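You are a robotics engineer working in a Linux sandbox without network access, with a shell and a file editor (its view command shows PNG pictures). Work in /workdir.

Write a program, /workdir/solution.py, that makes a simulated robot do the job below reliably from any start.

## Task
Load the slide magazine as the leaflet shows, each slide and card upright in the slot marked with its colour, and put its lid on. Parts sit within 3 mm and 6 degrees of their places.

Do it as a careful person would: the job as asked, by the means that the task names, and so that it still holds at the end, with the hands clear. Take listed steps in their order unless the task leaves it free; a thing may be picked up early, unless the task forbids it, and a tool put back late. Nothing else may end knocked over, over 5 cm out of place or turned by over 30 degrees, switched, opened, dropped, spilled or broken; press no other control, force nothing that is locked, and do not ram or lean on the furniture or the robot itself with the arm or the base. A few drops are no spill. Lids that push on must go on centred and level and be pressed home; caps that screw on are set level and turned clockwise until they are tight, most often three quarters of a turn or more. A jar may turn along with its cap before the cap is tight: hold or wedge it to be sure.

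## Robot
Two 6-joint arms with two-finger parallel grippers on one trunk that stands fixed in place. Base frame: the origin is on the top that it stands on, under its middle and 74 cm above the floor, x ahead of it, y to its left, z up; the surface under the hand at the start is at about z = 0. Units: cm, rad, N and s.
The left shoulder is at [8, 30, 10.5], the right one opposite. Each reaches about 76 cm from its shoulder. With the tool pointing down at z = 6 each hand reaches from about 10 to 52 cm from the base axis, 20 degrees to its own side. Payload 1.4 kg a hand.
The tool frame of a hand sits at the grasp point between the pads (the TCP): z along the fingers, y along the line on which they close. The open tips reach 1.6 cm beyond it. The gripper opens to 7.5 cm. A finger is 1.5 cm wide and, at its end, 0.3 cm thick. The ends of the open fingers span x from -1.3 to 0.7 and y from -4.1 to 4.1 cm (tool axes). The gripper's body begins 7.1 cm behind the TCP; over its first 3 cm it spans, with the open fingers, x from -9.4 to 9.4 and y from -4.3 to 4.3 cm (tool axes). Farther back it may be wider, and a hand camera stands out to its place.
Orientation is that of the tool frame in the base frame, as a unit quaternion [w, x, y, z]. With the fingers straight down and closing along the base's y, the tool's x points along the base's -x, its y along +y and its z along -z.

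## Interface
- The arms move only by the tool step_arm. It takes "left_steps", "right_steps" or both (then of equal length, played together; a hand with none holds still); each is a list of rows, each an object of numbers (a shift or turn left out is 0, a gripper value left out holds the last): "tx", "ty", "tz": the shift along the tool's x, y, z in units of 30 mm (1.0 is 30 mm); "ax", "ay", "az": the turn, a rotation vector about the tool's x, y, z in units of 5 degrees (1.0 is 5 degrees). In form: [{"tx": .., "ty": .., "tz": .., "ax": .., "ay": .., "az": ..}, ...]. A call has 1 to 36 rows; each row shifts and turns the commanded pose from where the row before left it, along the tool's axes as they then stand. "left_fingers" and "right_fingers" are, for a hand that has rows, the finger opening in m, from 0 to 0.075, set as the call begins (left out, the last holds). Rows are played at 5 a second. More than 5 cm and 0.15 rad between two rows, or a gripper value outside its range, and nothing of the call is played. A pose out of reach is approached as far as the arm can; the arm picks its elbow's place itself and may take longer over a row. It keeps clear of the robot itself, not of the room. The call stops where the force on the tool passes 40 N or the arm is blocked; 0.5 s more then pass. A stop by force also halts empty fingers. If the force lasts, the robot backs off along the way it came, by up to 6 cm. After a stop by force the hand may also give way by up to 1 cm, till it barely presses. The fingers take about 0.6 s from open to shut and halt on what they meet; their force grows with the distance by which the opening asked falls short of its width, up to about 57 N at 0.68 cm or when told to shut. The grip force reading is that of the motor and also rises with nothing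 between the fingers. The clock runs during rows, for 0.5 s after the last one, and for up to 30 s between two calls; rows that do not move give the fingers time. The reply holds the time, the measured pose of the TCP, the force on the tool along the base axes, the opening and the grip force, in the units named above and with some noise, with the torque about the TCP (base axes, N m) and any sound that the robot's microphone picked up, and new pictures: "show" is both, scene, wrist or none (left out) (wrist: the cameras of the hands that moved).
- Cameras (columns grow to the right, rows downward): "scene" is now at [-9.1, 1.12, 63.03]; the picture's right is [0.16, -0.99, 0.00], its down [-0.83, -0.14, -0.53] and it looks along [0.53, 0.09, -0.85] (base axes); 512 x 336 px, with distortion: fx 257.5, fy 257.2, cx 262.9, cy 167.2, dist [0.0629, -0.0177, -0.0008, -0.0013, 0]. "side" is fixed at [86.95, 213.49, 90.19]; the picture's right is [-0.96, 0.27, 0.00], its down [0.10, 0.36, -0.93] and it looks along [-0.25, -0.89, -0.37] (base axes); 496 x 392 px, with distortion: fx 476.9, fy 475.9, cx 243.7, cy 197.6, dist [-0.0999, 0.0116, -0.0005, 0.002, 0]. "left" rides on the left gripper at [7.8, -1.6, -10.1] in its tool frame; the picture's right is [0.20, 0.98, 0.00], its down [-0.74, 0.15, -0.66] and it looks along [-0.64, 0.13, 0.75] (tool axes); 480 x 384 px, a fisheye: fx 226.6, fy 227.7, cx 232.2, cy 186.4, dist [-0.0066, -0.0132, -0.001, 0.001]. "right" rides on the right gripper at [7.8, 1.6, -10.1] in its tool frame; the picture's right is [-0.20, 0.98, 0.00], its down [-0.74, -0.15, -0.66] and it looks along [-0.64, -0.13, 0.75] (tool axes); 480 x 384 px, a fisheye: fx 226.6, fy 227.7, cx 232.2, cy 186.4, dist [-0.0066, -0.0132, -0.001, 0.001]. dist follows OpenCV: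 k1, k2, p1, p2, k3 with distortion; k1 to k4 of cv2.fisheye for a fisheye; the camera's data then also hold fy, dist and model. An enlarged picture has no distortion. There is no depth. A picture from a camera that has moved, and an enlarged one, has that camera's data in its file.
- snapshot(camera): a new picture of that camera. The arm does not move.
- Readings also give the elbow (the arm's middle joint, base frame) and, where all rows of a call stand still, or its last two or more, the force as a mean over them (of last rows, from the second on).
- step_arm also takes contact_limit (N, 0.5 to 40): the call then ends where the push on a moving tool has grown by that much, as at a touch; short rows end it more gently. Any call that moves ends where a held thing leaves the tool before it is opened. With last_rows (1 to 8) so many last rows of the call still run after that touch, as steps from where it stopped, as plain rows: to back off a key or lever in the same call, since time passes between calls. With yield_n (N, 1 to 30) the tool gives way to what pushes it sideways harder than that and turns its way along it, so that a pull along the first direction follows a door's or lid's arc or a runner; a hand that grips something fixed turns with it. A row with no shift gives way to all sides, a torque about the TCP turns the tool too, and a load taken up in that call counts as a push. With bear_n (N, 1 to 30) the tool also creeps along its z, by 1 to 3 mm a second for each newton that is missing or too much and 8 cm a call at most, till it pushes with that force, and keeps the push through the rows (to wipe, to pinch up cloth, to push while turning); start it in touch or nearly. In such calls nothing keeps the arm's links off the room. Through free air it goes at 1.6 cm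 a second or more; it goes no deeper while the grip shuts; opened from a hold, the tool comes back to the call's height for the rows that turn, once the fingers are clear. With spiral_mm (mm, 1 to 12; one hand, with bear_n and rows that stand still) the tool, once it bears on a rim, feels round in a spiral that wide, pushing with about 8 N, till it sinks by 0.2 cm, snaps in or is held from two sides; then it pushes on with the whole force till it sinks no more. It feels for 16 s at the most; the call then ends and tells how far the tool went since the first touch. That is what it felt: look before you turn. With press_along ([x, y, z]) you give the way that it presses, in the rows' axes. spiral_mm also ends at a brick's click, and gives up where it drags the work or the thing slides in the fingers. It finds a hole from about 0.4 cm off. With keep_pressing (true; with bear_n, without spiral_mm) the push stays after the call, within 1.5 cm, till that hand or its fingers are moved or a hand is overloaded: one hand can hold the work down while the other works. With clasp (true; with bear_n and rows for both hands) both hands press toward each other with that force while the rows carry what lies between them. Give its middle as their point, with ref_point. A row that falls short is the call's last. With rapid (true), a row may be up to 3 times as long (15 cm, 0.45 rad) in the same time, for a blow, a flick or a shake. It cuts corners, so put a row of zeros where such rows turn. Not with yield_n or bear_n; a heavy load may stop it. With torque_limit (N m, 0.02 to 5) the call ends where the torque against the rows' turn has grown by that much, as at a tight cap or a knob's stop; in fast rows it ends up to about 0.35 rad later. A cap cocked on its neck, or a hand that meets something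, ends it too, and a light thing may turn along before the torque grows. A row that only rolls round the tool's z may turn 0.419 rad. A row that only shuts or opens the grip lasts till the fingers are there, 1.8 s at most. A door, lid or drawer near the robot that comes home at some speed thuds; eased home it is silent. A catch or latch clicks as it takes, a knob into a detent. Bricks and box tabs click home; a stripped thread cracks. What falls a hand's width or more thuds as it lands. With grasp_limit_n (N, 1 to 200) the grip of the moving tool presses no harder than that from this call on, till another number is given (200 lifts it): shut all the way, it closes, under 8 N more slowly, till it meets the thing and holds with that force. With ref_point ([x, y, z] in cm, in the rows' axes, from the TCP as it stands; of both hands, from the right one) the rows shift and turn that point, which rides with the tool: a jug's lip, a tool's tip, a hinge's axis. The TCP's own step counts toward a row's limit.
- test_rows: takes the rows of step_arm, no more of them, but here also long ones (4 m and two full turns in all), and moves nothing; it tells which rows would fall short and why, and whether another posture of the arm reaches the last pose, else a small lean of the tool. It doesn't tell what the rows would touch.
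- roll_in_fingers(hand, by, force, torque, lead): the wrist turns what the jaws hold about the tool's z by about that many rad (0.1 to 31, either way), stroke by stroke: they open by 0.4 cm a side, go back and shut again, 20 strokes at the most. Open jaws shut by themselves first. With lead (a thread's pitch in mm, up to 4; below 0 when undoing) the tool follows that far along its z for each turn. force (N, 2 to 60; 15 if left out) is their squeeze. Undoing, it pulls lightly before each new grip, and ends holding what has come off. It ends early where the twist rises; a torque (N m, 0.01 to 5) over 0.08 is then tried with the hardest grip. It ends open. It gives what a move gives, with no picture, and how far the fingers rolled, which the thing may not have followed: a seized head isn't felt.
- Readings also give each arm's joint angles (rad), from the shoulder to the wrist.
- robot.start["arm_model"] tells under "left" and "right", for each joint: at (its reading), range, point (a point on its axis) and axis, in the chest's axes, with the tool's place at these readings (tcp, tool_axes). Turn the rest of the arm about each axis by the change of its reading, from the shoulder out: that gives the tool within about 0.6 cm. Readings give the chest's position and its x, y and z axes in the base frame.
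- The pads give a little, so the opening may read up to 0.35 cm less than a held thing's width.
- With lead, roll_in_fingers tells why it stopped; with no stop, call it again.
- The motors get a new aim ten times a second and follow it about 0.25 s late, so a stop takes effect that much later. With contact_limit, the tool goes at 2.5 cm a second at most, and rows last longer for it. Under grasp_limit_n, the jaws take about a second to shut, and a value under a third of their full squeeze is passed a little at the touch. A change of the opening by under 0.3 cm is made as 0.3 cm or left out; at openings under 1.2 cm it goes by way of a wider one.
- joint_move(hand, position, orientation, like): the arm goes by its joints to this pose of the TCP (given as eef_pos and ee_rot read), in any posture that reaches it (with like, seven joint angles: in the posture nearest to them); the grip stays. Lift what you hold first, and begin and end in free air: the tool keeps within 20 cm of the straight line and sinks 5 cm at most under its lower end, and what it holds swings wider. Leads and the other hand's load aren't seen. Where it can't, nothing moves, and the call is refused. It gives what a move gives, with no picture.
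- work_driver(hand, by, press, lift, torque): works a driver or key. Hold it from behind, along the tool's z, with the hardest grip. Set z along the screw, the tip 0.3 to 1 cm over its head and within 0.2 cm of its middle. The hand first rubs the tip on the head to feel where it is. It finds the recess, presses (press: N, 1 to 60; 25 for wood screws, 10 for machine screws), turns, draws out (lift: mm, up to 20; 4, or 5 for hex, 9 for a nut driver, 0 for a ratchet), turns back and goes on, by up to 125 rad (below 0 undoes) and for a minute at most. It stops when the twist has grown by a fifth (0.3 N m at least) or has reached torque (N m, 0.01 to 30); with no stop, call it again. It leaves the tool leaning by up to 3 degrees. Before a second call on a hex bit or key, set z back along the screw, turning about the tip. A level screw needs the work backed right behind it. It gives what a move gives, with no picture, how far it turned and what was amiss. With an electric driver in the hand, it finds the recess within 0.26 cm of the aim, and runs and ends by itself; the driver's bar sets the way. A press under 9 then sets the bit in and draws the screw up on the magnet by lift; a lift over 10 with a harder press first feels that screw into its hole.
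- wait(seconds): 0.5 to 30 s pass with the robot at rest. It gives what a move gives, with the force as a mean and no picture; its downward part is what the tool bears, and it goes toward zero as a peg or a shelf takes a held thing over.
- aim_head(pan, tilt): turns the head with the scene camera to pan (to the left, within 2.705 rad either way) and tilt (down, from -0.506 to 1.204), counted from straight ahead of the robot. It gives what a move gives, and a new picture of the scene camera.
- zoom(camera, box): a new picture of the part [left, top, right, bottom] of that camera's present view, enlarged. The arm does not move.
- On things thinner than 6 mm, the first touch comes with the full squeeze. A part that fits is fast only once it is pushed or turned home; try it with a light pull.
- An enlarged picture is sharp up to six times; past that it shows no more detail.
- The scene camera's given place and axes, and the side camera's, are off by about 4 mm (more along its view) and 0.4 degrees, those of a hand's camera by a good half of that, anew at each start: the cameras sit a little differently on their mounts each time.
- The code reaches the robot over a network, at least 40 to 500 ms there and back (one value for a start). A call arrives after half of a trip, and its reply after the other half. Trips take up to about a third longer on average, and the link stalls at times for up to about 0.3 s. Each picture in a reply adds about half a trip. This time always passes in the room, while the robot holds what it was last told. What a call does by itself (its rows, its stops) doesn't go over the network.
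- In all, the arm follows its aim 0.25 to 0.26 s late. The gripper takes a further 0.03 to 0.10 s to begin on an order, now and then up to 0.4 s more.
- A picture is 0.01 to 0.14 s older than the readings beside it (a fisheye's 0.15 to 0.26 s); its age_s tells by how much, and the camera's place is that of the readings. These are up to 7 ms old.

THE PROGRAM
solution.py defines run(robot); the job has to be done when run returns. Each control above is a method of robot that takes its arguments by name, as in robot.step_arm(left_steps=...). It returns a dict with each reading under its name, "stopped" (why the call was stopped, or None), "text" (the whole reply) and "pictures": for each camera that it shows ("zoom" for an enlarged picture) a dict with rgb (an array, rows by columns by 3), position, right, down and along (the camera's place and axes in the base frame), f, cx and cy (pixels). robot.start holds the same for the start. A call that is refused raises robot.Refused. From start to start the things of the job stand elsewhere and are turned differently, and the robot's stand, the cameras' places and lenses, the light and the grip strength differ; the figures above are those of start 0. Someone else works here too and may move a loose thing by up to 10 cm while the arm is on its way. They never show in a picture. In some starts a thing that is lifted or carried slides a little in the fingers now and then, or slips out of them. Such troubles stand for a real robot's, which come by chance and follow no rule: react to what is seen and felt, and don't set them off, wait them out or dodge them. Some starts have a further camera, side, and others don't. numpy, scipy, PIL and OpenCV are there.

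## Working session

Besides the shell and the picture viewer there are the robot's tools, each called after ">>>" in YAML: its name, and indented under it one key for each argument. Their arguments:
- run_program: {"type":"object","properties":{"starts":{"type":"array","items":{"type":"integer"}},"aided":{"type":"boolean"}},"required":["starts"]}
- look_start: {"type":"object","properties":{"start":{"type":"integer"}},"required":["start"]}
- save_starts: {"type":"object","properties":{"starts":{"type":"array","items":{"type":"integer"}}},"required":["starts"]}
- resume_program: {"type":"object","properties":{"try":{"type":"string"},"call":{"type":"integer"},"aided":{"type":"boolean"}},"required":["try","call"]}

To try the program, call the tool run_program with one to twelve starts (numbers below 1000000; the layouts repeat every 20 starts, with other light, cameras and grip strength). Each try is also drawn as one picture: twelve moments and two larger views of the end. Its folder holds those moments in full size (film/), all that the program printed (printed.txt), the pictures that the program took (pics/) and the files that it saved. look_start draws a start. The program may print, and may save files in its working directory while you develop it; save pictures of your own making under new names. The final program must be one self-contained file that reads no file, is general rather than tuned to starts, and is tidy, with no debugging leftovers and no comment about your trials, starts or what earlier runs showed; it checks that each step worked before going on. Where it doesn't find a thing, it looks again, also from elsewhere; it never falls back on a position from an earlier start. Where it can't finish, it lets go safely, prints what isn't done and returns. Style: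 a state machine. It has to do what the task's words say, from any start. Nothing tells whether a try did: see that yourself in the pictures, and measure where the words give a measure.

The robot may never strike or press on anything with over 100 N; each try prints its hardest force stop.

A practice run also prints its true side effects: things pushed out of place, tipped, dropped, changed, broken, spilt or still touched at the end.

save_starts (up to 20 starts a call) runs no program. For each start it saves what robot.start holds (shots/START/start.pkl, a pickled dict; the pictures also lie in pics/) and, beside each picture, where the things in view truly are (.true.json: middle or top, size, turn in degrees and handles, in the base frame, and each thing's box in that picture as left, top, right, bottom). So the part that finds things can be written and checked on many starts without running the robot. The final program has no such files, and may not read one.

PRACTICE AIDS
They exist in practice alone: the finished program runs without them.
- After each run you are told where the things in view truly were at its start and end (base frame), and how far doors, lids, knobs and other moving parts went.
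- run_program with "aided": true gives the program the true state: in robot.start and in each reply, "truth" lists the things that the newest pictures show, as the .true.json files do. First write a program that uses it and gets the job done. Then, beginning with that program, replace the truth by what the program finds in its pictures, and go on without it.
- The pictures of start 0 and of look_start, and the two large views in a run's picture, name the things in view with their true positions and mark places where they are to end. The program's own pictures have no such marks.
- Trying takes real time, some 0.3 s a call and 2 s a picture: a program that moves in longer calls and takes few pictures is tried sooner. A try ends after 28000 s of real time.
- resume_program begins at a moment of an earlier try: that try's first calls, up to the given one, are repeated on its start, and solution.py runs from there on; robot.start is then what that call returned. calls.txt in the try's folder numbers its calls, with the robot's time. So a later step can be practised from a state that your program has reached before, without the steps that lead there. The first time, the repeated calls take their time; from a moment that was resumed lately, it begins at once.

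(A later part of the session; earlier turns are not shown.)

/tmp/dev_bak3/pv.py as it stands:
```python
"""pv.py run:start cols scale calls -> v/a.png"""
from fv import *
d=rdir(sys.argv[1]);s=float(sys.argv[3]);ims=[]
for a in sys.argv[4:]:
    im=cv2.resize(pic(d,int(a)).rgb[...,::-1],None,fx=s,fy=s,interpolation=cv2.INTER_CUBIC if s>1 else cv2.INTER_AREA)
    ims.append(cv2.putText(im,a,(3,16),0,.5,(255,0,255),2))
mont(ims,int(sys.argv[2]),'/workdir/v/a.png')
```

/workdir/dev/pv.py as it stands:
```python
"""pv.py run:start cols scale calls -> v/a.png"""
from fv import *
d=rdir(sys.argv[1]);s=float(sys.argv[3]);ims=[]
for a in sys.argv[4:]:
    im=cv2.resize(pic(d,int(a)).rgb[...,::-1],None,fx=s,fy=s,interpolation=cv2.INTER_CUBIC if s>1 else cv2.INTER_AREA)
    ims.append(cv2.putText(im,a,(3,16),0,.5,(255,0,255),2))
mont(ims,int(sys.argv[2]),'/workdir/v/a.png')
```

```bash
cd /workdir/dev; python3 pv.py 24:1208 4 0.8 $(awk '$1>=400 && $1<=419 && ($NF=="zoom"||$NF=="aim_head"||$NF=="snapshot") {print $1}' /workdir/runs/024_start1208/calls.txt | head -12); sed -n 399,408p /workdir/runs/024_start1208/calls.txt | tr '\n' ';'
```

```text
399 725.0 s step_arm;400 725.0 s zoom;401 727.9 s step_arm;402 727.9 s zoom;403 730.0 s step_arm;404 731.2 s step_arm;405 733.8 s step_arm;406 735.7 s step_arm;407 736.5 s joint_move;408 737.9 s step_arm;
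```

View /workdir/v/a.png

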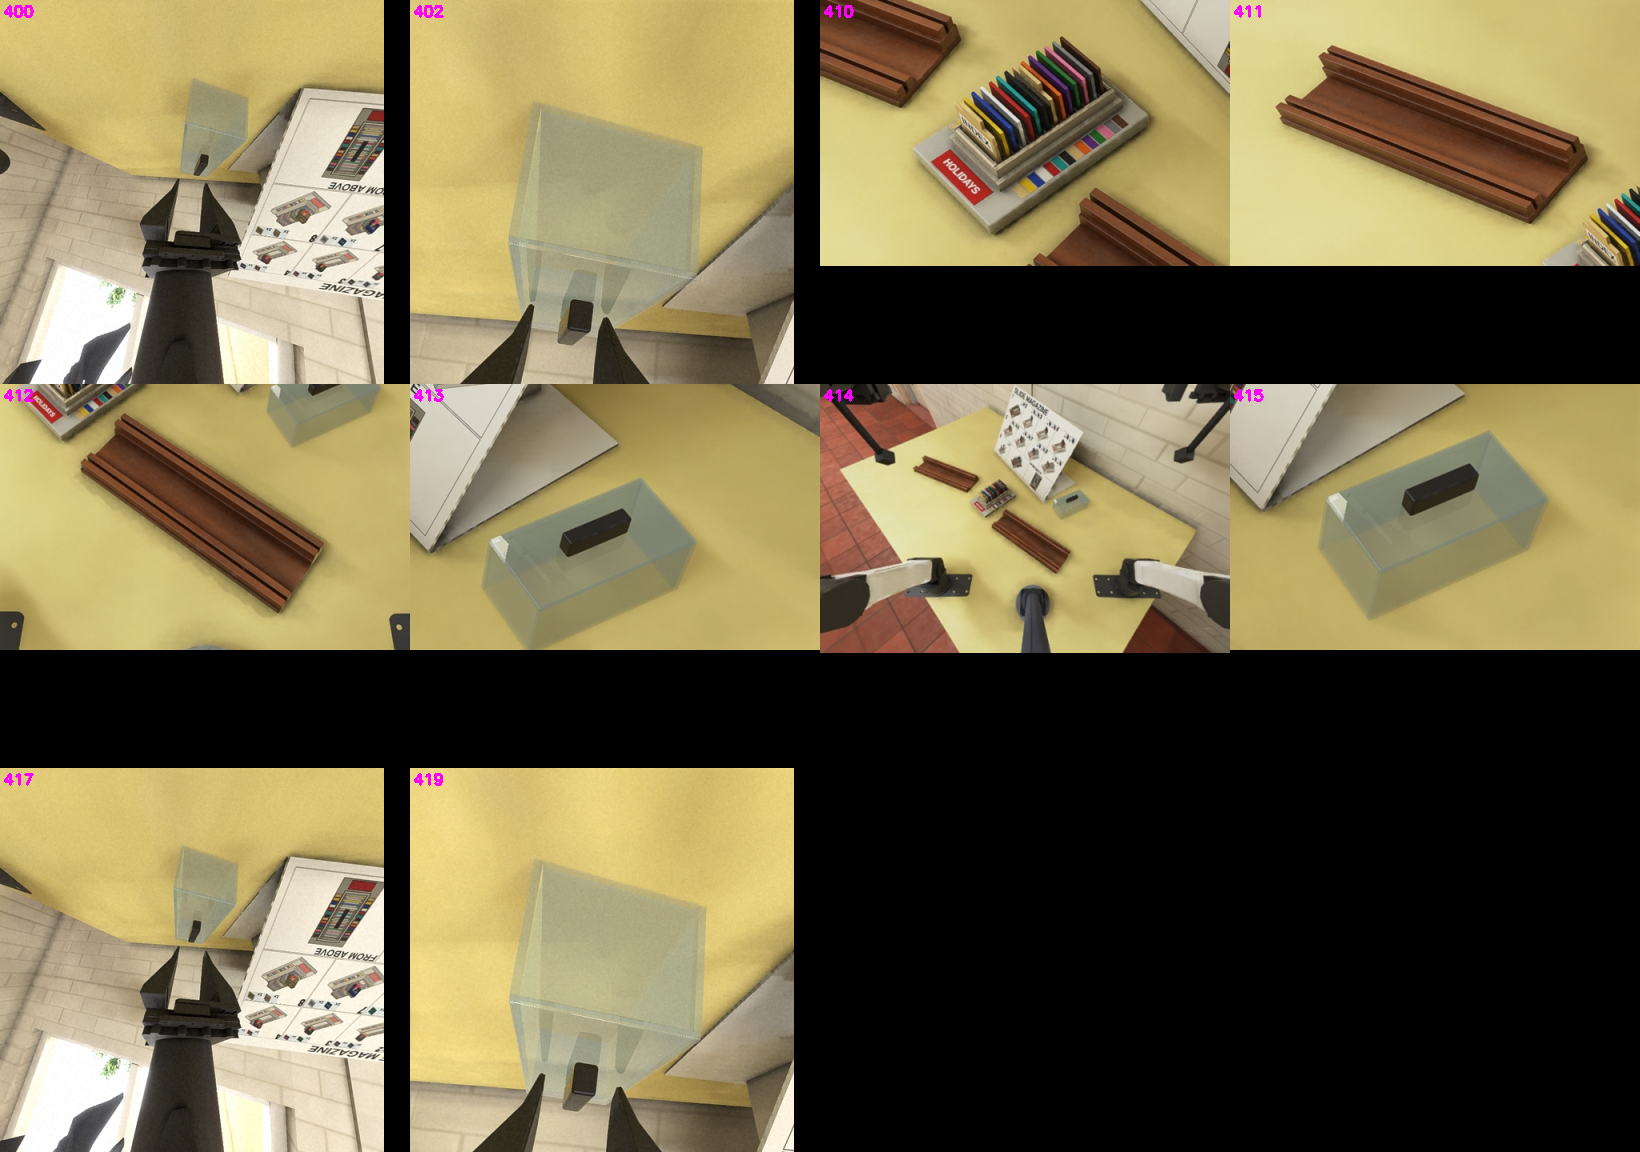

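```bash
cd /workdir/dev; wc -l p[0-9]*.py; cat p0*.py p1*.py p2*.py
```

```text
    6 p0_head.py
  198 p1_geom.py
  106 p2_kin.py
  273 p3_fit.py
  164 p4_kit.py
   76 p5_belief.py
  276 p6_arm.py
  168 p7_cell.py
  188 p8_plan.py
  275 p9_job.py
 1730 total
from functools import cached_property

import cv2
import numpy as np
from scipy.optimize import least_squares, linear_sum_assignment
from scipy.spatial.transform import Rotation

# ---------------------------------------------------------------- poses and cameras

UP = np.array([0.0, 0.0, 1.0])


def turn(vector):
    return Rotation.from_rotvec(vector).as_matrix()


def turn_of(R):
    return Rotation.from_matrix(R).as_rotvec()


def pose(R=np.eye(3), p=(0, 0, 0)):
    T = np.eye(4)
    T[:3, :3], T[:3, 3] = R, p
    return T


def shift(x=0.0, y=0.0, z=0.0):
    return pose(p=(x, y, z))


def flat(x, y, yaw, z=0.0):
    return pose(turn([0, 0, yaw]), (x, y, z))


def twist(v):
    return pose(turn(v[3:]), v[:3])


def untwist(T):
    return np.r_[T[:3, 3], turn_of(T[:3, :3])]


def inv(T):
    return pose(T[:3, :3].T, -T[:3, :3].T @ T[:3, 3])


def apply(T, points):
    return np.asarray(points, float) @ T[:3, :3].T + T[:3, 3]


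def heading(T):
    return float(np.arctan2(T[1, 0] - T[0, 1], T[0, 0] + T[1, 1]))


def levelled(T, z=0.0):
    return flat(T[0, 3], T[1, 3], heading(T), z)


def apart(A, B):
    """Distance (cm) and angle (rad) between two poses."""
    return np.linalg.norm(A[:3, 3] - B[:3, 3]), np.linalg.norm(turn_of(A[:3, :3].T @ B[:3, :3]))


def between(A, B, share):
    return A @ twist(share * untwist(inv(A) @ B))


def wrap(angle, period=2 * np.pi):
    return (angle + period / 2) % period - period / 2


def grid(*axes):
    return np.stack(np.meshgrid(*axes, indexing="ij"), -1).reshape(-1, len(axes))


HALF_TURN = flat(0, 0, np.pi)


class Picture:
    """A picture with its lens; T is the camera's pose as the robot reads it."""

    def __init__(self, data):
        self.rgb = np.asarray(data["rgb"])
        self.height, self.width = self.rgb.shape[:2]
        axes = np.c_[data["right"], data["down"], data["along"]]
        self.T = pose(Rotation.from_matrix(axes).as_matrix(), data["position"])
        self.f = np.array([data["f"], data.get("fy", data["f"])], float)
        self.c = np.array([data["cx"], data["cy"]], float)
        self.model, self.k = data.get("model"), data.get("dist")
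        self.blurs = {}

    def pixels(self, X):
        """Pixels of points that are given in the camera's frame."""
        xy, z = X[..., :2], X[..., 2:]
        if self.model == "fisheye":
            r = np.maximum(np.linalg.norm(xy, axis=-1, keepdims=True), 1e-9)
            t = np.arctan2(r, z)
            xy = xy / r * t * (1 + sum(k * t ** (2 * i + 2) for i, k in enumerate(self.k)))
        else:
            xy = xy / np.maximum(z, 1e-3)
            if self.model == "radial":
                r2 = np.minimum((xy ** 2).sum(-1, keepdims=True), 2.5)
                xy = xy * (1 + self.k[0] * r2 + self.k[1] * r2 ** 2)
        return xy * self.f + self.c

    def project(self, points):
        return self.pixels(apply(inv(self.T), points))

    def rays(self, uv):
        """Directions, in the camera's frame, through these pixels."""
        want = (np.asarray(uv, float) - self.c) / self.f
        xy = want.copy()
        for _ in range(8):
            r2 = (xy ** 2).sum(-1, keepdims=True)
            xy = want / (1 + self.k[0] * r2 + self.k[1] * r2 ** 2) if self.model else want
        if self.model == "fisheye":
            t = np.maximum(np.linalg.norm(xy, axis=-1, keepdims=True), 1e-9)
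            return np.concatenate([xy / t * np.sin(t), np.cos(t)], -1)
        return np.concatenate([xy, np.ones_like(xy[..., :1])], -1)

    def on_level(self, uv, z):
        """Where the rays through these pixels meet the level z."""
        d = self.rays(uv) @ self.T[:3, :3].T
        return self.T[:3, 3] + d * ((z - self.T[2, 3]) / np.minimum(d[..., 2:], -1e-3))

    def frame(self, X, margin=0.02):
        """The box whose enlargement shows these points, which are given in the camera's frame."""
        slopes, size = np.clip(X[:, :2] / np.maximum(X[:, 2:], 1), -1.6, 1.6), [self.width, self.height] * 2
        want = np.r_[slopes.min(0) - margin, slopes.max(0) + margin]
        aim = want.copy()
        for _ in range(8):
            x, y = (aim[:2] + aim[2:]) / 2
            sides = self.pixels(np.array([[aim[0], y, 1], [x, aim[1], 1], [aim[2], y, 1], [x, aim[3], 1]]))
            box = np.clip(sides[range(4), [0, 1, 0, 1]], [0, 0, 24, 24], np.subtract(size, [24, 24, 0, 0]))
            got = self.rays(grid(box[::2], box[1::2]))
            got = got[:, :2] / np.maximum(got[:, 2:], 0.2)
            aim += 0.6 * (want - np.r_[got.min(0), got.max(0)])
        box[2:] = np.maximum(box[2:], box[:2] + 24)
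        return [int(v) for v in box.round()]

    def inside(self, uv, margin=1.0):
        return ((uv >= margin) & (uv <= np.array([self.width, self.height]) - 1 - margin)).all(-1)

    def cast(self):
        """The light's colour and strength, going by the yellow table top."""
        rgb = self.rgb[::6, ::6].reshape(-1, 3) / 255
        top = (rgb[:, 1] > 0.75 * rgb[:, 0]) & (rgb[:, 2] < 0.8 * rgb[:, 1]) & (rgb[:, 1] > 0.4)
        return np.median(rgb[top], axis=0) / TOP if top.sum() > 50 else np.ones(3)

    @cached_property
    def softness(self):
        """How many times wider its edges are than those of a sharp picture."""
        grey = self.rgb.mean(2, dtype=np.float32)
        fine, coarse = (cv2.dilate(np.hypot(*np.gradient(cv2.GaussianBlur(grey, (0, 0), blur))), np.ones((5, 5))) + 1e-3
                        for blur in (0.7, 2.5))
        return float(np.clip(3.1 * np.median((coarse / fine)[coarse >= np.percentile(coarse, 92)]), 1, 1.8))

    def sample(self, uv, blur=0.7):
        """Colours (0..1) at these pixels."""
        if blur not in self.blurs:
            self.blurs[blur] = cv2.GaussianBlur(self.rgb.astype(np.float32) / 255, (0, 0), blur)
        count = uv.size // 2
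        at = np.zeros((count // 1024 + 1, 1024, 2), np.float32)
        at.reshape(-1, 2)[:count] = np.clip(uv.reshape(-1, 2), -9, 9999)
        out = cv2.remap(self.blurs[blur], at, None, cv2.INTER_LINEAR, borderMode=cv2.BORDER_REPLICATE)
        return out.reshape(-1, 3)[:count].reshape(uv.shape[:-1] + (3,))


class Box:
    """A box about the origin of T, with half sizes, and its colour where that is known."""

    def __init__(self, T, half, colour=None):
        self.T, self.half, self.colour = T, np.asarray(half, float), colour

    @classmethod
    def spanning(cls, low, high, colour=None):
        low, high = np.array(low, float), np.array(high, float)
        return cls(shift(*(low + high) / 2), np.abs(high - low) / 2, colour)

    def at(self, T):
        return Box(T @ self.T, self.half, self.colour)

    def grown(self, by):
        return Box(self.T, self.half + by, self.colour)

    def corners(self):
        return apply(self.T, grid([-1, 1], [-1, 1], [-1, 1]) * self.half)

    def distance(self, points):
        d = np.abs((points - self.T[:3, 3]) @ self.T[:3, :3]) - self.half
        return np.linalg.norm(np.maximum(d, 0), axis=-1) + np.minimum(d.max(-1), 0)

    def depth(self, points):
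        """Where the rays from the origin through these points enter the box, as shares of the way to them."""
        eye, d = inv(self.T)[:3, 3], points @ self.T[:3, :3]
        d = np.where(np.abs(d) < 1e-9, 1e-9, d)
        t0, t1 = (-self.half - eye) / d, (self.half - eye) / d
        enter, leave = np.minimum(t0, t1).max(-1), np.maximum(t0, t1).min(-1)
        return np.where((leave > enter) & (enter > 0), enter, np.inf)


def seen(points, boxes):
    """Whether points can be seen from the origin, past these boxes."""
    return np.all([np.ones(len(points), bool)] + [box.depth(points) > 1 for box in boxes], axis=0)

# ---------------------------------------------------------------- the arms' geometry

JOINTS = [0, 1, 3, 4, 5, 6]
TIP = 1.6


def about(axis, angle):
    """A stack of rotations about one coordinate axis."""
    R = np.zeros(np.shape(angle) + (3, 3))
    i, j = (axis + 1) % 3, (axis + 2) % 3
    R[..., axis, axis] = 1
    R[..., i, i] = R[..., j, j] = np.cos(angle)
    R[..., j, i] = np.sin(angle)
    R[..., i, j] = -R[..., j, i]
    return R


class Chain:
    """Closed-form kinematics of one arm, and the balls that stand for its bulk."""

    def __init__(self, start, hand):
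        model = start["arm_model"][hand]
        chest = np.array(start["chest position"], float)
        q, points = np.array(model["at"])[JOINTS], np.array(model["point"])[JOINTS] + chest
        self.limits = np.array(model["range"])[JOINTS]
        self.side = float(np.sign(model["axis"][0][2]))
        self.foot = np.array([points[0, 0], points[0, 1], 0.0])
        shoulder, elbow, wrist, bend = (points[1:5] - self.foot) @ about(2, self.side * q[0])
        self.shoulder = shoulder * [1, 0, 1]
        self.upper, self.fore = np.linalg.norm(elbow - shoulder), np.linalg.norm(wrist - elbow)
        self.kink = np.arctan2(*(wrist - elbow)[::2]) - q[1] - q[2]
        self.neck = (bend - wrist) @ about(1, q[1:4].sum())[:, 2]
        self.tool = np.zeros(3)
        T = self.forward(q)
        self.tool = (np.array(model["tcp"]) + chest - T[:3, 3]) @ T[:3, :3]
        camera = Picture(start["pictures"][hand]).T
        self.camera = inv(self.forward(q)) @ camera

    def frames(self, q):
        """Positions and axes of the upper arm, forearm, wrist and tool."""
        q = np.asarray(q, float)
        swing = about(2, self.side * q[..., 0])
        p1, R1 = self.foot + swing @ self.shoulder, swing @ about(1, q[..., 1])
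        p2, R2 = p1 + self.upper * R1[..., 2], R1 @ about(1, q[..., 2] + self.kink)
        p3, R3 = p2 + self.fore * R2[..., 2], R2 @ about(1, q[..., 3] - self.kink)
        R4 = R3 @ about(0, self.side * (q[..., 4] - np.pi / 2)) @ about(2, self.side * q[..., 5])
        return (p1, R1), (p2, R2), (p3, R3), (p3 + self.neck * R3[..., 2] + R4 @ self.tool, R4)

    def forward(self, q):
        p, R = self.frames(q)[3]
        T = np.zeros(p.shape[:-1] + (4, 4))
        T[..., :3, :3], T[..., :3, 3], T[..., 3, 3] = R, p, 1
        return T

    def jacobian(self, q):
        """Shift and turn of the TCP along the base axes, for each joint."""
        (p1, R1), (p2, _), (p3, R3), (p, R) = self.frames(q)
        bend = p3 + self.neck * R3[:, 2]
        axes = np.array([self.side * UP, R1[:, 1], R1[:, 1], R1[:, 1], self.side * R3[:, 0], self.side * R[:, 2]])
        return np.vstack([np.cross(axes, p - np.array([self.foot, p1, p2, p3, bend, bend])).T, axes.T])

    def inverse(self, T):
        """Joint angles for these poses, and the room (rad) to the nearest limit; below 0 is out of reach."""
        R = T[..., :3, :3]
        bend = T[..., :3, 3] - R @ self.tool - self.foot
        yaw = np.arctan2(bend[..., 1], bend[..., 0])
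        local = about(2, -yaw) @ R
        pitch = np.arctan2(local[..., 0, 2], local[..., 2, 2]) % (2 * np.pi)
        lean = -np.arcsin(np.clip(local[..., 1, 2], -1, 1))
        rest = about(0, -lean) @ about(1, -pitch) @ local
        out = np.hypot(bend[..., 0], bend[..., 1]) - self.neck * np.sin(pitch) - self.shoulder[0]
        up = bend[..., 2] - self.neck * np.cos(pitch) - self.shoulder[2]
        cos = (out ** 2 + up ** 2 - self.upper ** 2 - self.fore ** 2) / (2 * self.upper * self.fore)
        fold = np.arccos(np.clip(cos, -1, 1))
        lift = np.arctan2(out, up) - np.arctan2(self.fore * np.sin(fold), self.upper + self.fore * np.cos(fold))
        q = np.stack([self.side * yaw, lift, fold - self.kink, pitch - lift - fold + self.kink,
                      np.pi / 2 + self.side * lean, self.side * np.arctan2(rest[..., 1, 0], rest[..., 0, 0])], -1)
        return q, np.where(cos > 1, -0.3 - (cos - 1), self.room(q))

    def room(self, q):
        room = np.minimum(q - self.limits[:, 0], self.limits[:, 1] - q).min(-1)
        out = (self.shoulder[0] + self.upper * np.sin(q[..., 1]) + self.fore * np.sin(q[..., 1] + q[..., 2] + self.kink)
               + self.neck * np.sin(q[..., 1:4].sum(-1)))
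        return np.minimum(np.minimum(room, q[..., 2] + self.kink - 0.3), (out - 6) / 25)

    def hand_balls(self, opening):
        """Balls (x, y, z, radius) that fill the hand, in the tool frame."""
        balls = [(-4.45, 0, z, 3.1) for z in (-16.5, -14, -11.5)]
        balls += [(x, y, -8.7, 1.8) for x in (-7.6, -4.3, -0.8) for y in (-2.8, 0, 2.8)]
        lens = self.camera[:3, 3]
        balls += [(*lens, 2.2), (*(lens + [-3.5, 0, -0.8]), 1.0), (*(lens + [-6, 0, -1.3]), 1.0)]
        for z, back, radius in ((1.2, -0.3, 0.4), (0.3, -0.9, 0.45), (-0.8, -1.6, 0.55), (-2.2, -2.6, 0.75),
                                (-4.0, -4.2, 1.0), (-6.2, -8.2, 1.15)):
            for x in np.linspace(back, 0.1, 2 + int(-back / 2)):
                balls += [(x, s * (opening / 2 + radius - 0.2), z, radius) for s in (-1, 1)]
        return np.array(balls)

    def balls(self, q, hand):
        """Centres and radii of the whole arm's balls; those of the links come first."""
        links = ([(0, 0, z, 4.2) for z in (4, 9, 14, 19)] + [(0, 0, self.upper, 5.0)],
                 [(-4.5, 0, 4, 4.8), (-3.5, 0, 9, 4.0), (-2.3, 0, 14.5, 3.8), (-1, 0, 20, 3.8)],
                 [(0, 0, 0, 4.6), (-3.5, 0, 4, 3.4), (-3.5, 0, self.neck, 3.6), (0, 0, self.neck, 3.6)], hand)
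        centres = [p[..., None, :] + np.asarray(b)[:, :3] @ np.swapaxes(R, -1, -2)
                   for (p, R), b in zip(self.frames(q), links)]
        return np.concatenate(centres, -2), np.concatenate([np.asarray(b)[:, 3] for b in links])
```

```bash
cd /workdir/dev; cat p3*.py p4*.py
```

```text
# ---------------------------------------------------------------- fitting a shape to a picture

class Shape:
    """What a thing looks like: short pieces of its edges, spots of known colour, and its solid boxes."""

    def __init__(self, boxes=(), ground=None):
        self.edges, self.spots, self.boxes, self.ground = np.zeros((0, 13)), np.zeros((0, 9)), list(boxes), ground

    def line(self, a, b, weight=1.0, piece=0.7, across=(0, 0, 0), step=(0, 0, 0)):
        """An edge; step is the change of colour when it is crossed along across, where that is known."""
        a, b = np.array(a, float), np.array(b, float)
        n = max(1, round(np.linalg.norm(b - a) / piece))
        rows = [np.r_[a + (b - a) * (i + 0.5) / n, (b - a) * 0.4 / n, across, step, weight] for i in range(n)]
        self.edges = np.vstack([self.edges, rows])

    def outline(self, box, weight=1.0, piece=0.7, axes=(0, 1, 2)):
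        corners = box.corners()
        for axis in axes:
            bit = 4 >> axis
            for i in range(8):
                if not i & bit:
                    self.line(corners[i], corners[i | bit], weight, piece)

    def sticker(self, x0, x1, y0, y1, z, step):
        """The rim of a flat coloured patch that faces up."""
        for a, b, across in (((x0, y0), (x1, y0), (0, 1)), ((x0, y1), (x1, y1), (0, -1)),
                             ((x0, y0), (x0, y1), (1, 0)), ((x1, y0), (x1, y1), (-1, 0))):
            self.line((*a, z), (*b, z), min(1.0, 2 * np.linalg.norm(step)), 0.75, (*across, 0), step)

    def paint(self, points, colour, facing=(0, 0, 0)):
        self.spots = np.vstack([self.spots, np.c_[points, np.tile(np.r_[colour, facing], (len(points), 1))]])

    @staticmethod
    def agreement(got, spots):
        """For each row of colours, how well its pattern agrees with that of the spots, up to 1."""
        if len(spots) < 6:
            return np.zeros(len(got))
        want = hue_space(spots[:, 3:6])
        want, got = want - want.mean(0), got - got.mean(1, keepdims=True)
        return (got * want).sum((1, 2)) / np.sqrt(((got ** 2).sum((1, 2)) + 1e-3) * (want ** 2).sum() + 1e-9)

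    def corners(self):
        return np.vstack([box.corners() for box in self.boxes])

    def filling(self):
        """Small balls (x, y, z, radius) over the first box."""
        box = self.boxes[0]
        points = grid(*[np.linspace(-h, h, 1 + int(np.ceil(h))) if h > 0.5 else [0] for h in box.half])
        return np.c_[apply(box.T, points), np.full(len(points), 0.2)]

    def add(self, other, T):
        """Takes in the edges and boxes of another shape."""
        edges = other.edges.copy()
        edges[:, :3] = apply(T, edges[:, :3])
        edges[:, 3:6], edges[:, 6:9] = edges[:, 3:6] @ T[:3, :3].T, edges[:, 6:9] @ T[:3, :3].T
        self.edges = np.vstack([self.edges, edges])
        self.boxes += [box.at(T) for box in other.boxes]


class PlainShape(Shape):
    """A shape of one colour."""

    @staticmethod
    def agreement(got, spots):
        """For each row of colours, how nearly each face has an even shade of the spots' colour, up to 1."""
        total = np.zeros(len(got))
        for facing in np.unique(spots[:, 6:], axis=0):
            face, want = got[:, (spots[:, 6:] == facing).all(1)], hue_space(spots[0, 3:6])
            middle = np.median(face, axis=1, keepdims=True)
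            size = np.linalg.norm(middle, axis=2) + 1e-3
            uneven = ((face - middle) ** 2).sum(2) / (0.2 * size + 0.04) ** 2
            unlike = (np.linalg.norm(np.cross(middle, want), axis=2) / size / np.linalg.norm(want) / 0.6) ** 2
            total += (1 / (1 + uneven) / (1 + unlike)).sum(1)
        return (total + 1.5) / (len(spots) + 3)


class Match:
    """A shape's pose T in the camera's frame, with the share of its edges that were seen there."""

    def __init__(self, T, score=0.0, colour=0.0, merit=-1.0, information=None, pull=None):
        self.T, self.score, self.colour, self.merit, self.information, self.pull = T, score, colour, merit, information, pull


class Fitter:
    """Finds a shape in a picture, near the pose T (camera's frame); other boxes, in that frame, hide parts of it."""

    def __init__(self, picture, shape, T, hiding=()):
        self.picture, self.shape, self.T, self.hiding = picture, shape, T, list(hiding)
        self.edges = shape.edges if shape.ground is None else self.shaded()

    def shaded(self):
        """The edges, each with the step between the colours of the boxes, or the ground, on its two sides."""
        e, R, boxes = self.shape.edges.copy(), self.T[:3, :3], self.shape.boxes
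        X = apply(self.T, e[:, :3])
        across = np.cross(X, e[:, 3:6] @ R.T)
        across /= np.linalg.norm(across, axis=1, keepdims=True) + 1e-9
        colours = np.array([box.colour for box in boxes] + [self.shape.ground])
        before, after = (colours[np.argmin([box.at(self.T).depth(X + side * across) for box in boxes]
                                           + [np.full(len(X), 9.0)], axis=0)] for side in (-0.06, 0.06))
        size = np.linalg.norm(after - before, axis=1)
        e[:, 6:9], e[:, 9:12] = across @ R, (after - before) * (size[:, None] > 0.35)
        e[:, 12] *= np.where(size > 0, 1.5, 0.4)
        return e

    def visible(self, T, points):
        X = apply(T, points)
        boxes = [box.at(T).grown(-0.02) for box in self.shape.boxes] + self.hiding
        return (X[:, 2] > 1) & self.picture.inside(self.picture.pixels(X), 3) & seen(X, boxes)

    def moves(self, T, points):
        """Pixels of the points, and how they move with a small twist of the shape."""
        uv = self.picture.pixels(apply(T, points))
        steps = np.eye(6) * 1e-3
        return uv, np.stack([self.picture.pixels(apply(T @ twist(s), points)) - uv for s in steps], -1) * 1e3

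    def pieces(self, T):
        """The edges in view, their pixel spans and their pixel normals."""
        e = self.edges
        e = e[self.visible(T, np.vstack([e[:, :3] + e[:, 3:6], e[:, :3] - e[:, 3:6]])).reshape(2, -1).all(0)]
        uv = self.picture.pixels(apply(T, e[:, :3]))
        span = self.picture.pixels(apply(T, e[:, :3] + e[:, 3:6])) - uv
        length = np.linalg.norm(span, axis=1, keepdims=True)
        normal = span[:, ::-1] * [1, -1] / np.maximum(length, 1e-6)
        across = self.picture.pixels(apply(T, e[:, :3] + 0.01 * e[:, 6:9])) - uv
        normal *= np.where((across * normal).sum(1, keepdims=True) < 0, -1, 1)
        X, along = apply(T, e[:, :3]), e[:, 3:6] @ T[:3, :3].T
        facing = np.linalg.norm(np.cross(X, along), axis=1) / np.linalg.norm(X, axis=1) / np.linalg.norm(along, axis=1)
        e[:, 12] *= np.minimum(1, 1.5 * facing)
        keep = length[:, 0] > 0.2
        return e[keep], span[keep], normal[keep]

    @staticmethod
    def strength(change, step):
        """How much a change of colour over a pixel is like the edge's own, from 0 to 1."""
        size = np.linalg.norm(step, axis=-1)
        g = np.where(size > 0, np.maximum((change * step).sum(-1), 0) / (size + 1e-9), np.linalg.norm(change, axis=-1))
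        return g ** 2 / (g ** 2 + (0.028 + 0.025 * size) ** 2), g

    def landings(self, T, twists, points):
        """The pixels of the points for each twist of the shape."""
        X = points @ np.swapaxes(T[:3, :3] @ turn(twists[:, 3:]), 1, 2) + apply(T, twists[:, :3])[:, None]
        return self.picture.pixels(X)

    def likeness(self, T, twists, spots, blur):
        """For each twist of the shape, how well the spots' colours agree with the picture."""
        at = self.landings(T, twists, spots[:, :3])
        return self.shape.agreement(hue_space(self.picture.sample(at, 1.0 if spots[:, 6:].any() else blur)), spots)

    def spots(self, T):
        """The spots in view, but for those on faces that are seen edge on."""
        spots = self.shape.spots[self.visible(T, self.shape.spots[:, :3])]
        back = inv(T)[:3, 3] - spots[:, :3]
        return spots[(back * spots[:, 6:]).sum(1) >= 0.07 * np.linalg.norm(back, axis=1) * spots[:, 6:].any(1)]

    def search(self, spread, keep, tries):
        """The best few poses within the spread (a covariance of twists), looked for from coarse to fine."""
        random = np.random.default_rng(0)
        values, axes = np.linalg.eigh(spread)
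        root = axes * np.sqrt(np.maximum(values, 0))
        (e, _, normal), spots = self.pieces(self.T), self.spots(self.T)
        if len(e) < 6:
            return []

        def merit(units, blur):
            at = self.landings(self.T, units @ root.T, e[:, :3])
            change = self.picture.sample(at + normal * blur, blur) - self.picture.sample(at - normal * blur, blur)
            return (self.strength(change * 0.3, e[:, 9:12])[0] @ e[:, 12] / e[:, 12].sum()
                    + self.likeness(self.T, units @ root.T, spots, blur) - 0.004 * (units ** 2).sum(1))

        J = self.moves(self.T, e[:, :3])[1].reshape(-1, 6) @ root
        gains, ways = np.linalg.eigh(J.T @ J / len(e))
        gains, blurs = np.sqrt(np.maximum(gains, 1e-9)), [1.0, 1.0, 1.5]
        while np.maximum(1, 3 * gains / blurs[-1]).prod() > tries:
            blurs.append(1.5 * blurs[-1])
        units = random.normal(size=(tries, 6)) * 1.4
        scores, found = np.concatenate([merit(part, blurs[-1]) for part in np.array_split(units, 8)]), []
        for _ in range(3 * keep):
            best = units[np.argmax(scores)]
            scores[np.linalg.norm((units - best) @ ways * gains, axis=1) < 3 * blurs[-1]] = -9
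            for blur in [blurs[-1]] + blurs[::-1]:
                near = best + random.normal(size=(90, 6)) * np.minimum(1.2 * blur / gains, 0.5) @ ways.T
                near[0] = best
                values = merit(near, blur)
                best = near[np.argmax(values)]
            found.append((values.max(), self.T @ twist(root @ best)))
        return [T for _, T in sorted(found, key=lambda pair: -pair[0])[:keep]]

    def offsets(self, T, window):
        """For each edge in view: the offset (px) to the likeliest edge of the picture, its strength and its lever."""
        e, span, normal = self.pieces(T)
        uv, J = self.moves(T, e[:, :3])
        d = np.arange(-2.5 * window - 1.5, 2.5 * window + 1.6, 0.5)
        at = (uv[:, None, None] + d[:, None, None] * normal[:, None, None]
              + np.linspace(-1, 1, 7)[:, None] * span[:, None, None])
        profile = self.picture.sample(at).mean(2)
        power, g = self.strength((profile[:, 2:] - profile[:, :-2]) * self.picture.softness, e[:, None, 9:12])
        d = d[2:-2]
        low, mid, high = g[:, :-2], g[:, 1:-1], g[:, 2:]
        merit = np.where((mid >= low) & (mid > high), power[:, 1:-1] * np.exp(-0.5 * (d / window) ** 2), 0)
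        rows, best = np.arange(len(e)), merit.argmax(1)
        fine = 0.25 * (high - low)[rows, best] / np.maximum((2 * mid - low - high)[rows, best], 1e-6)
        power = np.where(merit[rows, best] > 0, power[rows, best + 1], 0)
        return d[best] + np.clip(fine, -0.25, 0.25), power, e[:, 12], np.einsum("ni,nij->nj", normal, J)

    def refine(self, T, spread, windows=(4, 3, 2, 1.5, 1.2, 1, 1)):
        """Draws the edges onto those of the picture, from T on."""
        prior = np.linalg.inv(spread + np.eye(6) * 1e-9)
        for window in windows:
            if len(self.pieces(T)[0]) < 6:
                return Match(T)
            d, power, weight, J = self.offsets(T, window)
            away = untwist(inv(self.T) @ T)
            step = np.zeros(6)
            for _ in range(4):
                w = weight * power / (1 + ((d - J @ step) / (0.6 * window)) ** 2) ** 2
                information = J.T @ (J * w[:, None])
                step = np.linalg.solve(information + prior, J.T @ (w * d) - prior @ away)
            T = T @ twist(step)
        d -= J @ step
        score = weight @ (power * np.exp(-0.5 * (d / self.picture.softness) ** 2)) / weight.sum()
        colour = self.likeness(T, np.zeros((1, 6)), self.spots(T), 0.7)[0]
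        shown = min(1.0, weight.sum() / max(self.pieces(self.T)[0][:, 12].sum(), 1))
        return Match(T, score, colour, (score + colour) * (0.7 + 0.3 * shown), information, J.T @ (w * d))

    def find(self, spread, keep=3, tries=2400):
        matches = [self.refine(T, spread) for T in [self.T] + self.search(spread, keep, tries)]
        return max(matches, key=lambda m: m.merit)


def sweep(picture, eye, shape, vacant, keep, margin):
    """The likeliest few vacant places of a shape on the whole table, by its colours and those of the bare top round it."""
    (x, y, z), t = np.abs(shape.boxes[0].corners()).max(0) + [margin, margin, 0], np.linspace(-1, 1, 7)
    spots = shape.spots[::1 + len(shape.spots) // 90, :6]
    if margin:
        ring = np.vstack([grid(x * t, [-y, y], [z / 2]), grid([-x, x], y * t, [z / 2])])
        spots = np.vstack([spots, np.c_[ring, np.tile(TOP, (len(ring), 1))]])
    xs, ys, pad = np.arange(-35.0, 121), np.arange(-100.0, 101), 30
    levels = {z: hue_space(picture.sample(picture.pixels(apply(inv(eye), grid(xs, ys, [z]))), 1.0))
              .reshape(len(xs), len(ys), 3) for z in set(spots[:, 2])}
    want = hue_space(spots[:, 3:]).astype(np.float32)
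    want -= want.mean(0)
    yaws, scores = np.arange(48) * np.pi / 24, []
    for yaw in yaws:
        cells = apply(flat(pad, pad, yaw), spots[:, :3]).round().astype(int)
        got = np.stack([levels[z][i:i - 2 * pad, j:j - 2 * pad] for (i, j, _), z in zip(cells, spots[:, 2])])
        got -= got.mean(0)
        scores.append(np.einsum("nxyc,nc->xy", got, want) / (np.einsum("nxyc,nxyc->xy", got, got) + (want ** 2).sum()))
    xs, ys = xs[pad:-pad], ys[pad:-pad]
    scores = np.ravel(np.reshape(scores, (len(yaws), -1)) * vacant(grid(xs, ys, [2.0])))
    places, found = grid(yaws, xs, ys), []
    for _ in range(keep):
        yaw, x, y = places[scores.argmax()]
        found.append(flat(x, y, yaw))
        scores[(np.hypot(*(places[:, 1:] - (x, y)).T) < 8) & (np.abs(wrap(places[:, 0] - yaw, np.pi)) < 0.6)] = -1
    return found


def hue_space(rgb):
    """Colours in terms that count hue for more than brightness."""
    return rgb @ np.array([[0.35, 1.0, 0.6], [0.35, -1.0, 0.6], [0.35, 0.0, -1.2]], np.float32)


def spread_of(cm, degrees):
    """A covariance of twists from the standard deviations along and about the axes."""
    return np.diag(np.r_[np.broadcast_to(cm, 3), np.radians(np.broadcast_to(degrees, 3))] ** 2)


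def carried(spread, T):
    """The spread of twists in one frame, as twists of the frame that lies at T in it."""
    R, (x, y, z) = T[:3, :3], T[:3, 3]
    A = np.block([[R.T, R.T @ np.array([[0, z, -y], [-z, 0, x], [y, -x, 0]])], [np.zeros((3, 3)), R.T]])
    return A @ spread @ A.T

# ---------------------------------------------------------------- the kit

ORDER = ("brown", "grey", "pink", "green", "purple", "orange", "card",
         "black", "teal", "red", "white", "blue", "yellow", "card")
PALETTE = {name: np.array(rgb) / 255 for name, rgb in {
    "brown": (112, 62, 42), "grey": (140, 140, 140), "pink": (232, 125, 165), "green": (50, 135, 50),
    "purple": (110, 55, 145), "orange": (245, 120, 35), "card": (228, 195, 125), "black": (52, 52, 50),
    "teal": (40, 170, 155), "red": (205, 45, 42), "white": (235, 232, 222), "blue": (50, 75, 175),
    "yellow": (240, 205, 35)}.items()}
PLATE, WALL, LABEL = np.array([0.76, 0.74, 0.69]), np.array([0.62, 0.59, 0.5]), np.array([0.82, 0.2, 0.19])
WOOD, TOP, TINT = np.array([0.42, 0.22, 0.13]), np.array([0.85, 0.78, 0.42]), np.array([0.62, 0.65, 0.52])
PAPER, BLACK = np.array([0.88, 0.85, 0.75]), np.array([0.13, 0.13, 0.13])

DECK, FLOOR, LEDGE, RIM = 1.62, 1.6, 2.6, 3.81
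SLIDE = np.array([2.5, 0.15, 2.5])
GROOVES = ((-3.3, 0.8), (3.3, 2.0))
SEATS = [shift(x, y, z + SLIDE[2]) for (y, z), xs in zip(GROOVES, ((-12, -4, 4, 12), (-8, 0, 8))) for x in xs]
LID_BODY, LID_BAR = Box.spanning((-3.3, -6.35, 0), (3.3, 6.35, 5.6)), Box.spanning((-0.6, -2.48, 5.6), (0.6, 2.48, 7.18))
LID_SEAT = shift(0, 0.8, LEDGE)


def slot(k):
    """Where the middle of a slide is, in the magazine's frame, when it stands in slot k."""
    return shift(0, 5.99 - 0.8 * k, FLOOR + SLIDE[2])


def magazine_shape():
    """x runs along the slots, y from the label to the far end."""
    s = Shape([Box.spanning((-5.4, -8.25, 0), (5.4, 8.25, DECK)), Box.spanning((-3.38, -5.62, 0), (3.38, 7.18, LEDGE)),
               Box.spanning((-2.95, -5.19, 0), (2.95, 6.77, 3.42)),
               *[Box.spanning((x - 0.03, -5.0, 0), (x + 0.03, 6.6, RIM)) for x in (-2.75, 2.75)],
               *[Box.spanning((-2.75, y - 0.03, 0), (2.75, y + 0.03, RIM)) for y in (-5.0, 6.6)]])
    s.sticker(-2.99, 2.99, -7.91, -6.0, DECK, LABEL - PLATE)
    s.paint(grid(np.linspace(-2.7, 2.7, 7), [-7.7, -6.25], [DECK]), LABEL)
    s.paint(grid([-4.8, -3.8, 3.8, 4.8], [-7.5, -6.5, -5.5, 7.0, 7.7], [DECK]), PLATE)
    s.paint(grid([-2.4, 0, 2.4], np.linspace(-4, 6, 5), [3.6]), WALL)
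    for side in (-1, 1):
        for k, name in enumerate(ORDER):
            y = slot(k)[1, 3]
            s.sticker(*sorted((side * 3.57, side * 5.08)), y - 0.35, y + 0.35, DECK, PALETTE[name] - PLATE)
            s.paint(grid(side * np.array([3.95, 4.4, 4.85]), [y], [DECK]), PALETTE[name])
            if k:
                crest = (side * 2.03, y + 0.4, 3.75)
                s.line(crest, (side * 2.6, *crest[1:]), 0.4)
                for flank in (y + 0.18, y + 0.62):
                    s.line((crest[0], flank, 3.42), (side * 2.6, flank, 3.42), 0.3)
                    s.line((crest[0], flank, 3.42), crest, 0.3)
        for x, z in ((3.38, LEDGE), (2.94, 3.65), (2.75, RIM)):
            s.line((side * x, -5, z), (side * x, 6.6, z), 0.5)
    for y in (-5.62, 7.18):
        s.line((-3.2, y, LEDGE), (3.2, y, LEDGE), 0.3)
    return s


def rack_shape():
    """x runs along the two grooves; the one at +y is a step higher."""
    s = Shape([Box.spanning((-15, -4.5, 0), (15, 4.5, 0.8), WOOD), Box.spanning((-15, 2.13, 0.8), (15, 4.5, 2.0), WOOD),
               *[Box.spanning((-15, y + side * 0.21, z), (15, y + side * 0.96, z + 1.2), WOOD)
                 for y, z in GROOVES for side in (-1, 1)]], TOP)
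    for box in s.boxes:
        s.outline(box, 0.7, 1.5, axes=[0])
        s.outline(box, 1.0, 0.8, axes=[1, 2])
    along = np.linspace(-14, 14, 15)
    for y, z in ((-3.9, 2.0), (-1.2, 0.8), (1.0, 0.8), (2.7, 3.2), (3.9, 3.2)):
        s.paint(grid(along, [y], [z]), WOOD)
    s.paint(grid(along, [-5.6, 5.6], [0]), TOP)
    s.paint(grid([-16.5, 16.5], [-3, 0, 3], [0]), TOP)
    return s


def slide_shape(name):
    """x runs along the top edge and y through the faces."""
    colour = PALETTE.get(name, WOOD + 0.1)
    tab = [Box.spanning((-1.25, -0.15, 2.5), (1.25, 0.15, 3.4), colour)] * (name == "card")
    s = PlainShape([Box(np.eye(4), SLIDE, colour)] + tab)
    for box in s.boxes:
        trimmed = box.grown(-0.012)
        s.outline(trimmed, 0.5, 0.6, axes=[0, 2])
        s.outline(trimmed, 2.0, axes=[1])
    along = np.linspace(-2.35, 2.35, 20)
    s.paint(grid(along, [0], [2.5]), colour, UP)
    for side in (-1, 1):
        s.paint(grid([2.5 * side], [0], along), colour, (side, 0, 0))
        for frame in (grid(along[::2], [0.15 * side], [-2, 2.1]), grid([-2.22, 2.22], [0.15 * side], along[3:-3:2])):
            s.paint(frame, colour, (0, side, 0))
        for end in (-1, 1) * (name != "card"):
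            corner = np.array([1.765 * end, 0.15 * side, 1.21 * end])
            s.line(corner, corner * [-1, 1, 1], 0.3)
            s.line(corner, corner * [1, 1, -1], 0.6)
    return s


def loaded(rack, slides):
    """The shape of a rack with slides in it; each is a name and a pose."""
    s = Shape(rack.boxes, TOP)
    s.edges, s.spots = rack.edges, rack.spots
    for name, T in slides:
        s.add(slide_shape(name), T)
        if name in PALETTE:
            frame = np.vstack([grid([-2.1, 2.1], [-0.15, 0.15], [0, 1, 2]), grid([-1, 0, 1], [-0.15, 0.15], [2]),
                               grid([-2.5, 2.5], [0], [0, 1, 2]), grid([-2, -1.5, 1.5, 2], [0], [2.5])])
            s.paint(apply(T, frame), 0.85 * PALETTE[name])
    return s


def lid_shape():
    s = Shape([LID_BODY, LID_BAR])
    for box in s.boxes:
        s.outline(box)
    s.paint(grid([-2.6, 2.6], np.linspace(-5.5, 5.5, 6), [5.6]), TINT)
    s.paint(grid([-1, 1], [-5.5, -4.5, 4.5, 5.5], [5.6]), TINT)
    s.paint(grid([0], np.linspace(-1.9, 1.9, 8), [7.18]), BLACK)
    return s


def leaflet_shape():
    """The board leans back along y from its foot on the x axis; a plate and a prop stand behind it."""
    board, wide, high = pose(turn([1.05, 0, 0]), (0, 0, 0.2)), 19.5, 30.4
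    s = Shape([Box(board @ shift(0, high / 2, -1.55), (wide, high / 2, 1.5)),
               Box.spanning((-wide, 4, 0), (wide, 19, 6)), Box.spanning((-wide, 10, 0), (wide, 19, 16))])
    s.outline(Box(board @ shift(0, high / 2), (wide, high / 2, 0)), 0.5, 2.0, axes=[0, 1])
    drawings = np.vstack([grid([-0.74, -0.23, 0.26, 0.75], [0.44, 0.73], [0]), grid([-0.12, 0.6], [0.15], [0])])
    blanks = np.vstack([grid([-0.45, 0.05, 0.53], [0.52, 0.8], [0]), grid([-0.45, 0.3, 0.85], [0.08, 0.2], [0]),
                        grid([0.3, 0.6, 0.9], [0.95], [0])])
    for places, colour in ((drawings, PAPER * 0.6), (blanks, PAPER)):
        for aside in (-0.7, 0.7):
            s.paint(apply(board, places * [wide, high, 0] + [aside, 0, 0]), colour)
    s.paint(grid(np.linspace(-wide, wide, 9), [-2.0], [0]), TOP)
    s.paint(grid([-wide - 2.5, wide + 2.5], [0, 2, 4], [0]), TOP)
    return s


def fingers_shape(opening):
    """The fingers' outline as the hand's camera sees it when they are wide open, in the tool frame."""
    s, darker = Shape(), np.full(3, -0.2)
    for side in (-1, 1):
        heel, toe, nail, waist, root, back = [(x, side * (opening / 2 + y), z) for x, y, z in (
            (-0.57, 0, 1.44), (0.73, 0, 1.44), (0.73, 0.26, 1.44), (0.75, 0.72, -1.26), (0.95, 1.43, -3.5), (-4.49, 0, -4))]
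        s.line(toe, heel, 1, 0.4, (0, 0, -1), darker)
        s.line(heel, back, 1, 0.5, (1, 0, 0), darker)
        s.line(toe, nail, 2, 0.4, (0, 0, -1), darker)
        s.line(nail, waist, 1, 0.4, (0, -side, 0), darker)
        s.line(waist, root, 1, 0.5, (0, -side, 0), darker)
    return s


def colour_misfits(picture, T, hiding):
    """How unlike each colour of the palette the frame of a slide is, whose pose T is in the camera's frame."""
    face = 0.15 * np.sign(inv(T)[1, 3])
    rim = np.vstack([grid([-2.2, -1.9, -1.6, 1.6, 1.9, 2.2], [0], [2.5]),
                     grid(np.linspace(-2.2, 2.2, 9), [face], [2.1]), grid([-2.2, 2.2], [face], [-0.5, 0.3, 1.1])])
    top = np.arange(len(rim)) < 6
    X = apply(T, rim)
    good = seen(X, hiding) & picture.inside(picture.pixels(X))
    good &= top | (abs(inv(T)[1, 3]) > 0.15 * np.linalg.norm(T[:3, 3]))
    if good.sum() < 3:
        return np.zeros(len(PALETTE))
    got = picture.sample(picture.pixels(X[good]), 0.5)[:, None, None]
    gains = np.exp(np.linspace(-0.7, 0.4, 12))[:, None]
    want = np.minimum(gains[..., None] * np.array(list(PALETTE.values())) * picture.cast(), 1)
    usual = np.where(top[good], 0.0, -0.15)[:, None, None]
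    misfit = np.linalg.norm(hue_space(got - want), axis=-1) + 0.3 * np.abs(np.log(gains) - usual)
    return np.median(misfit.min(1), axis=0)
```

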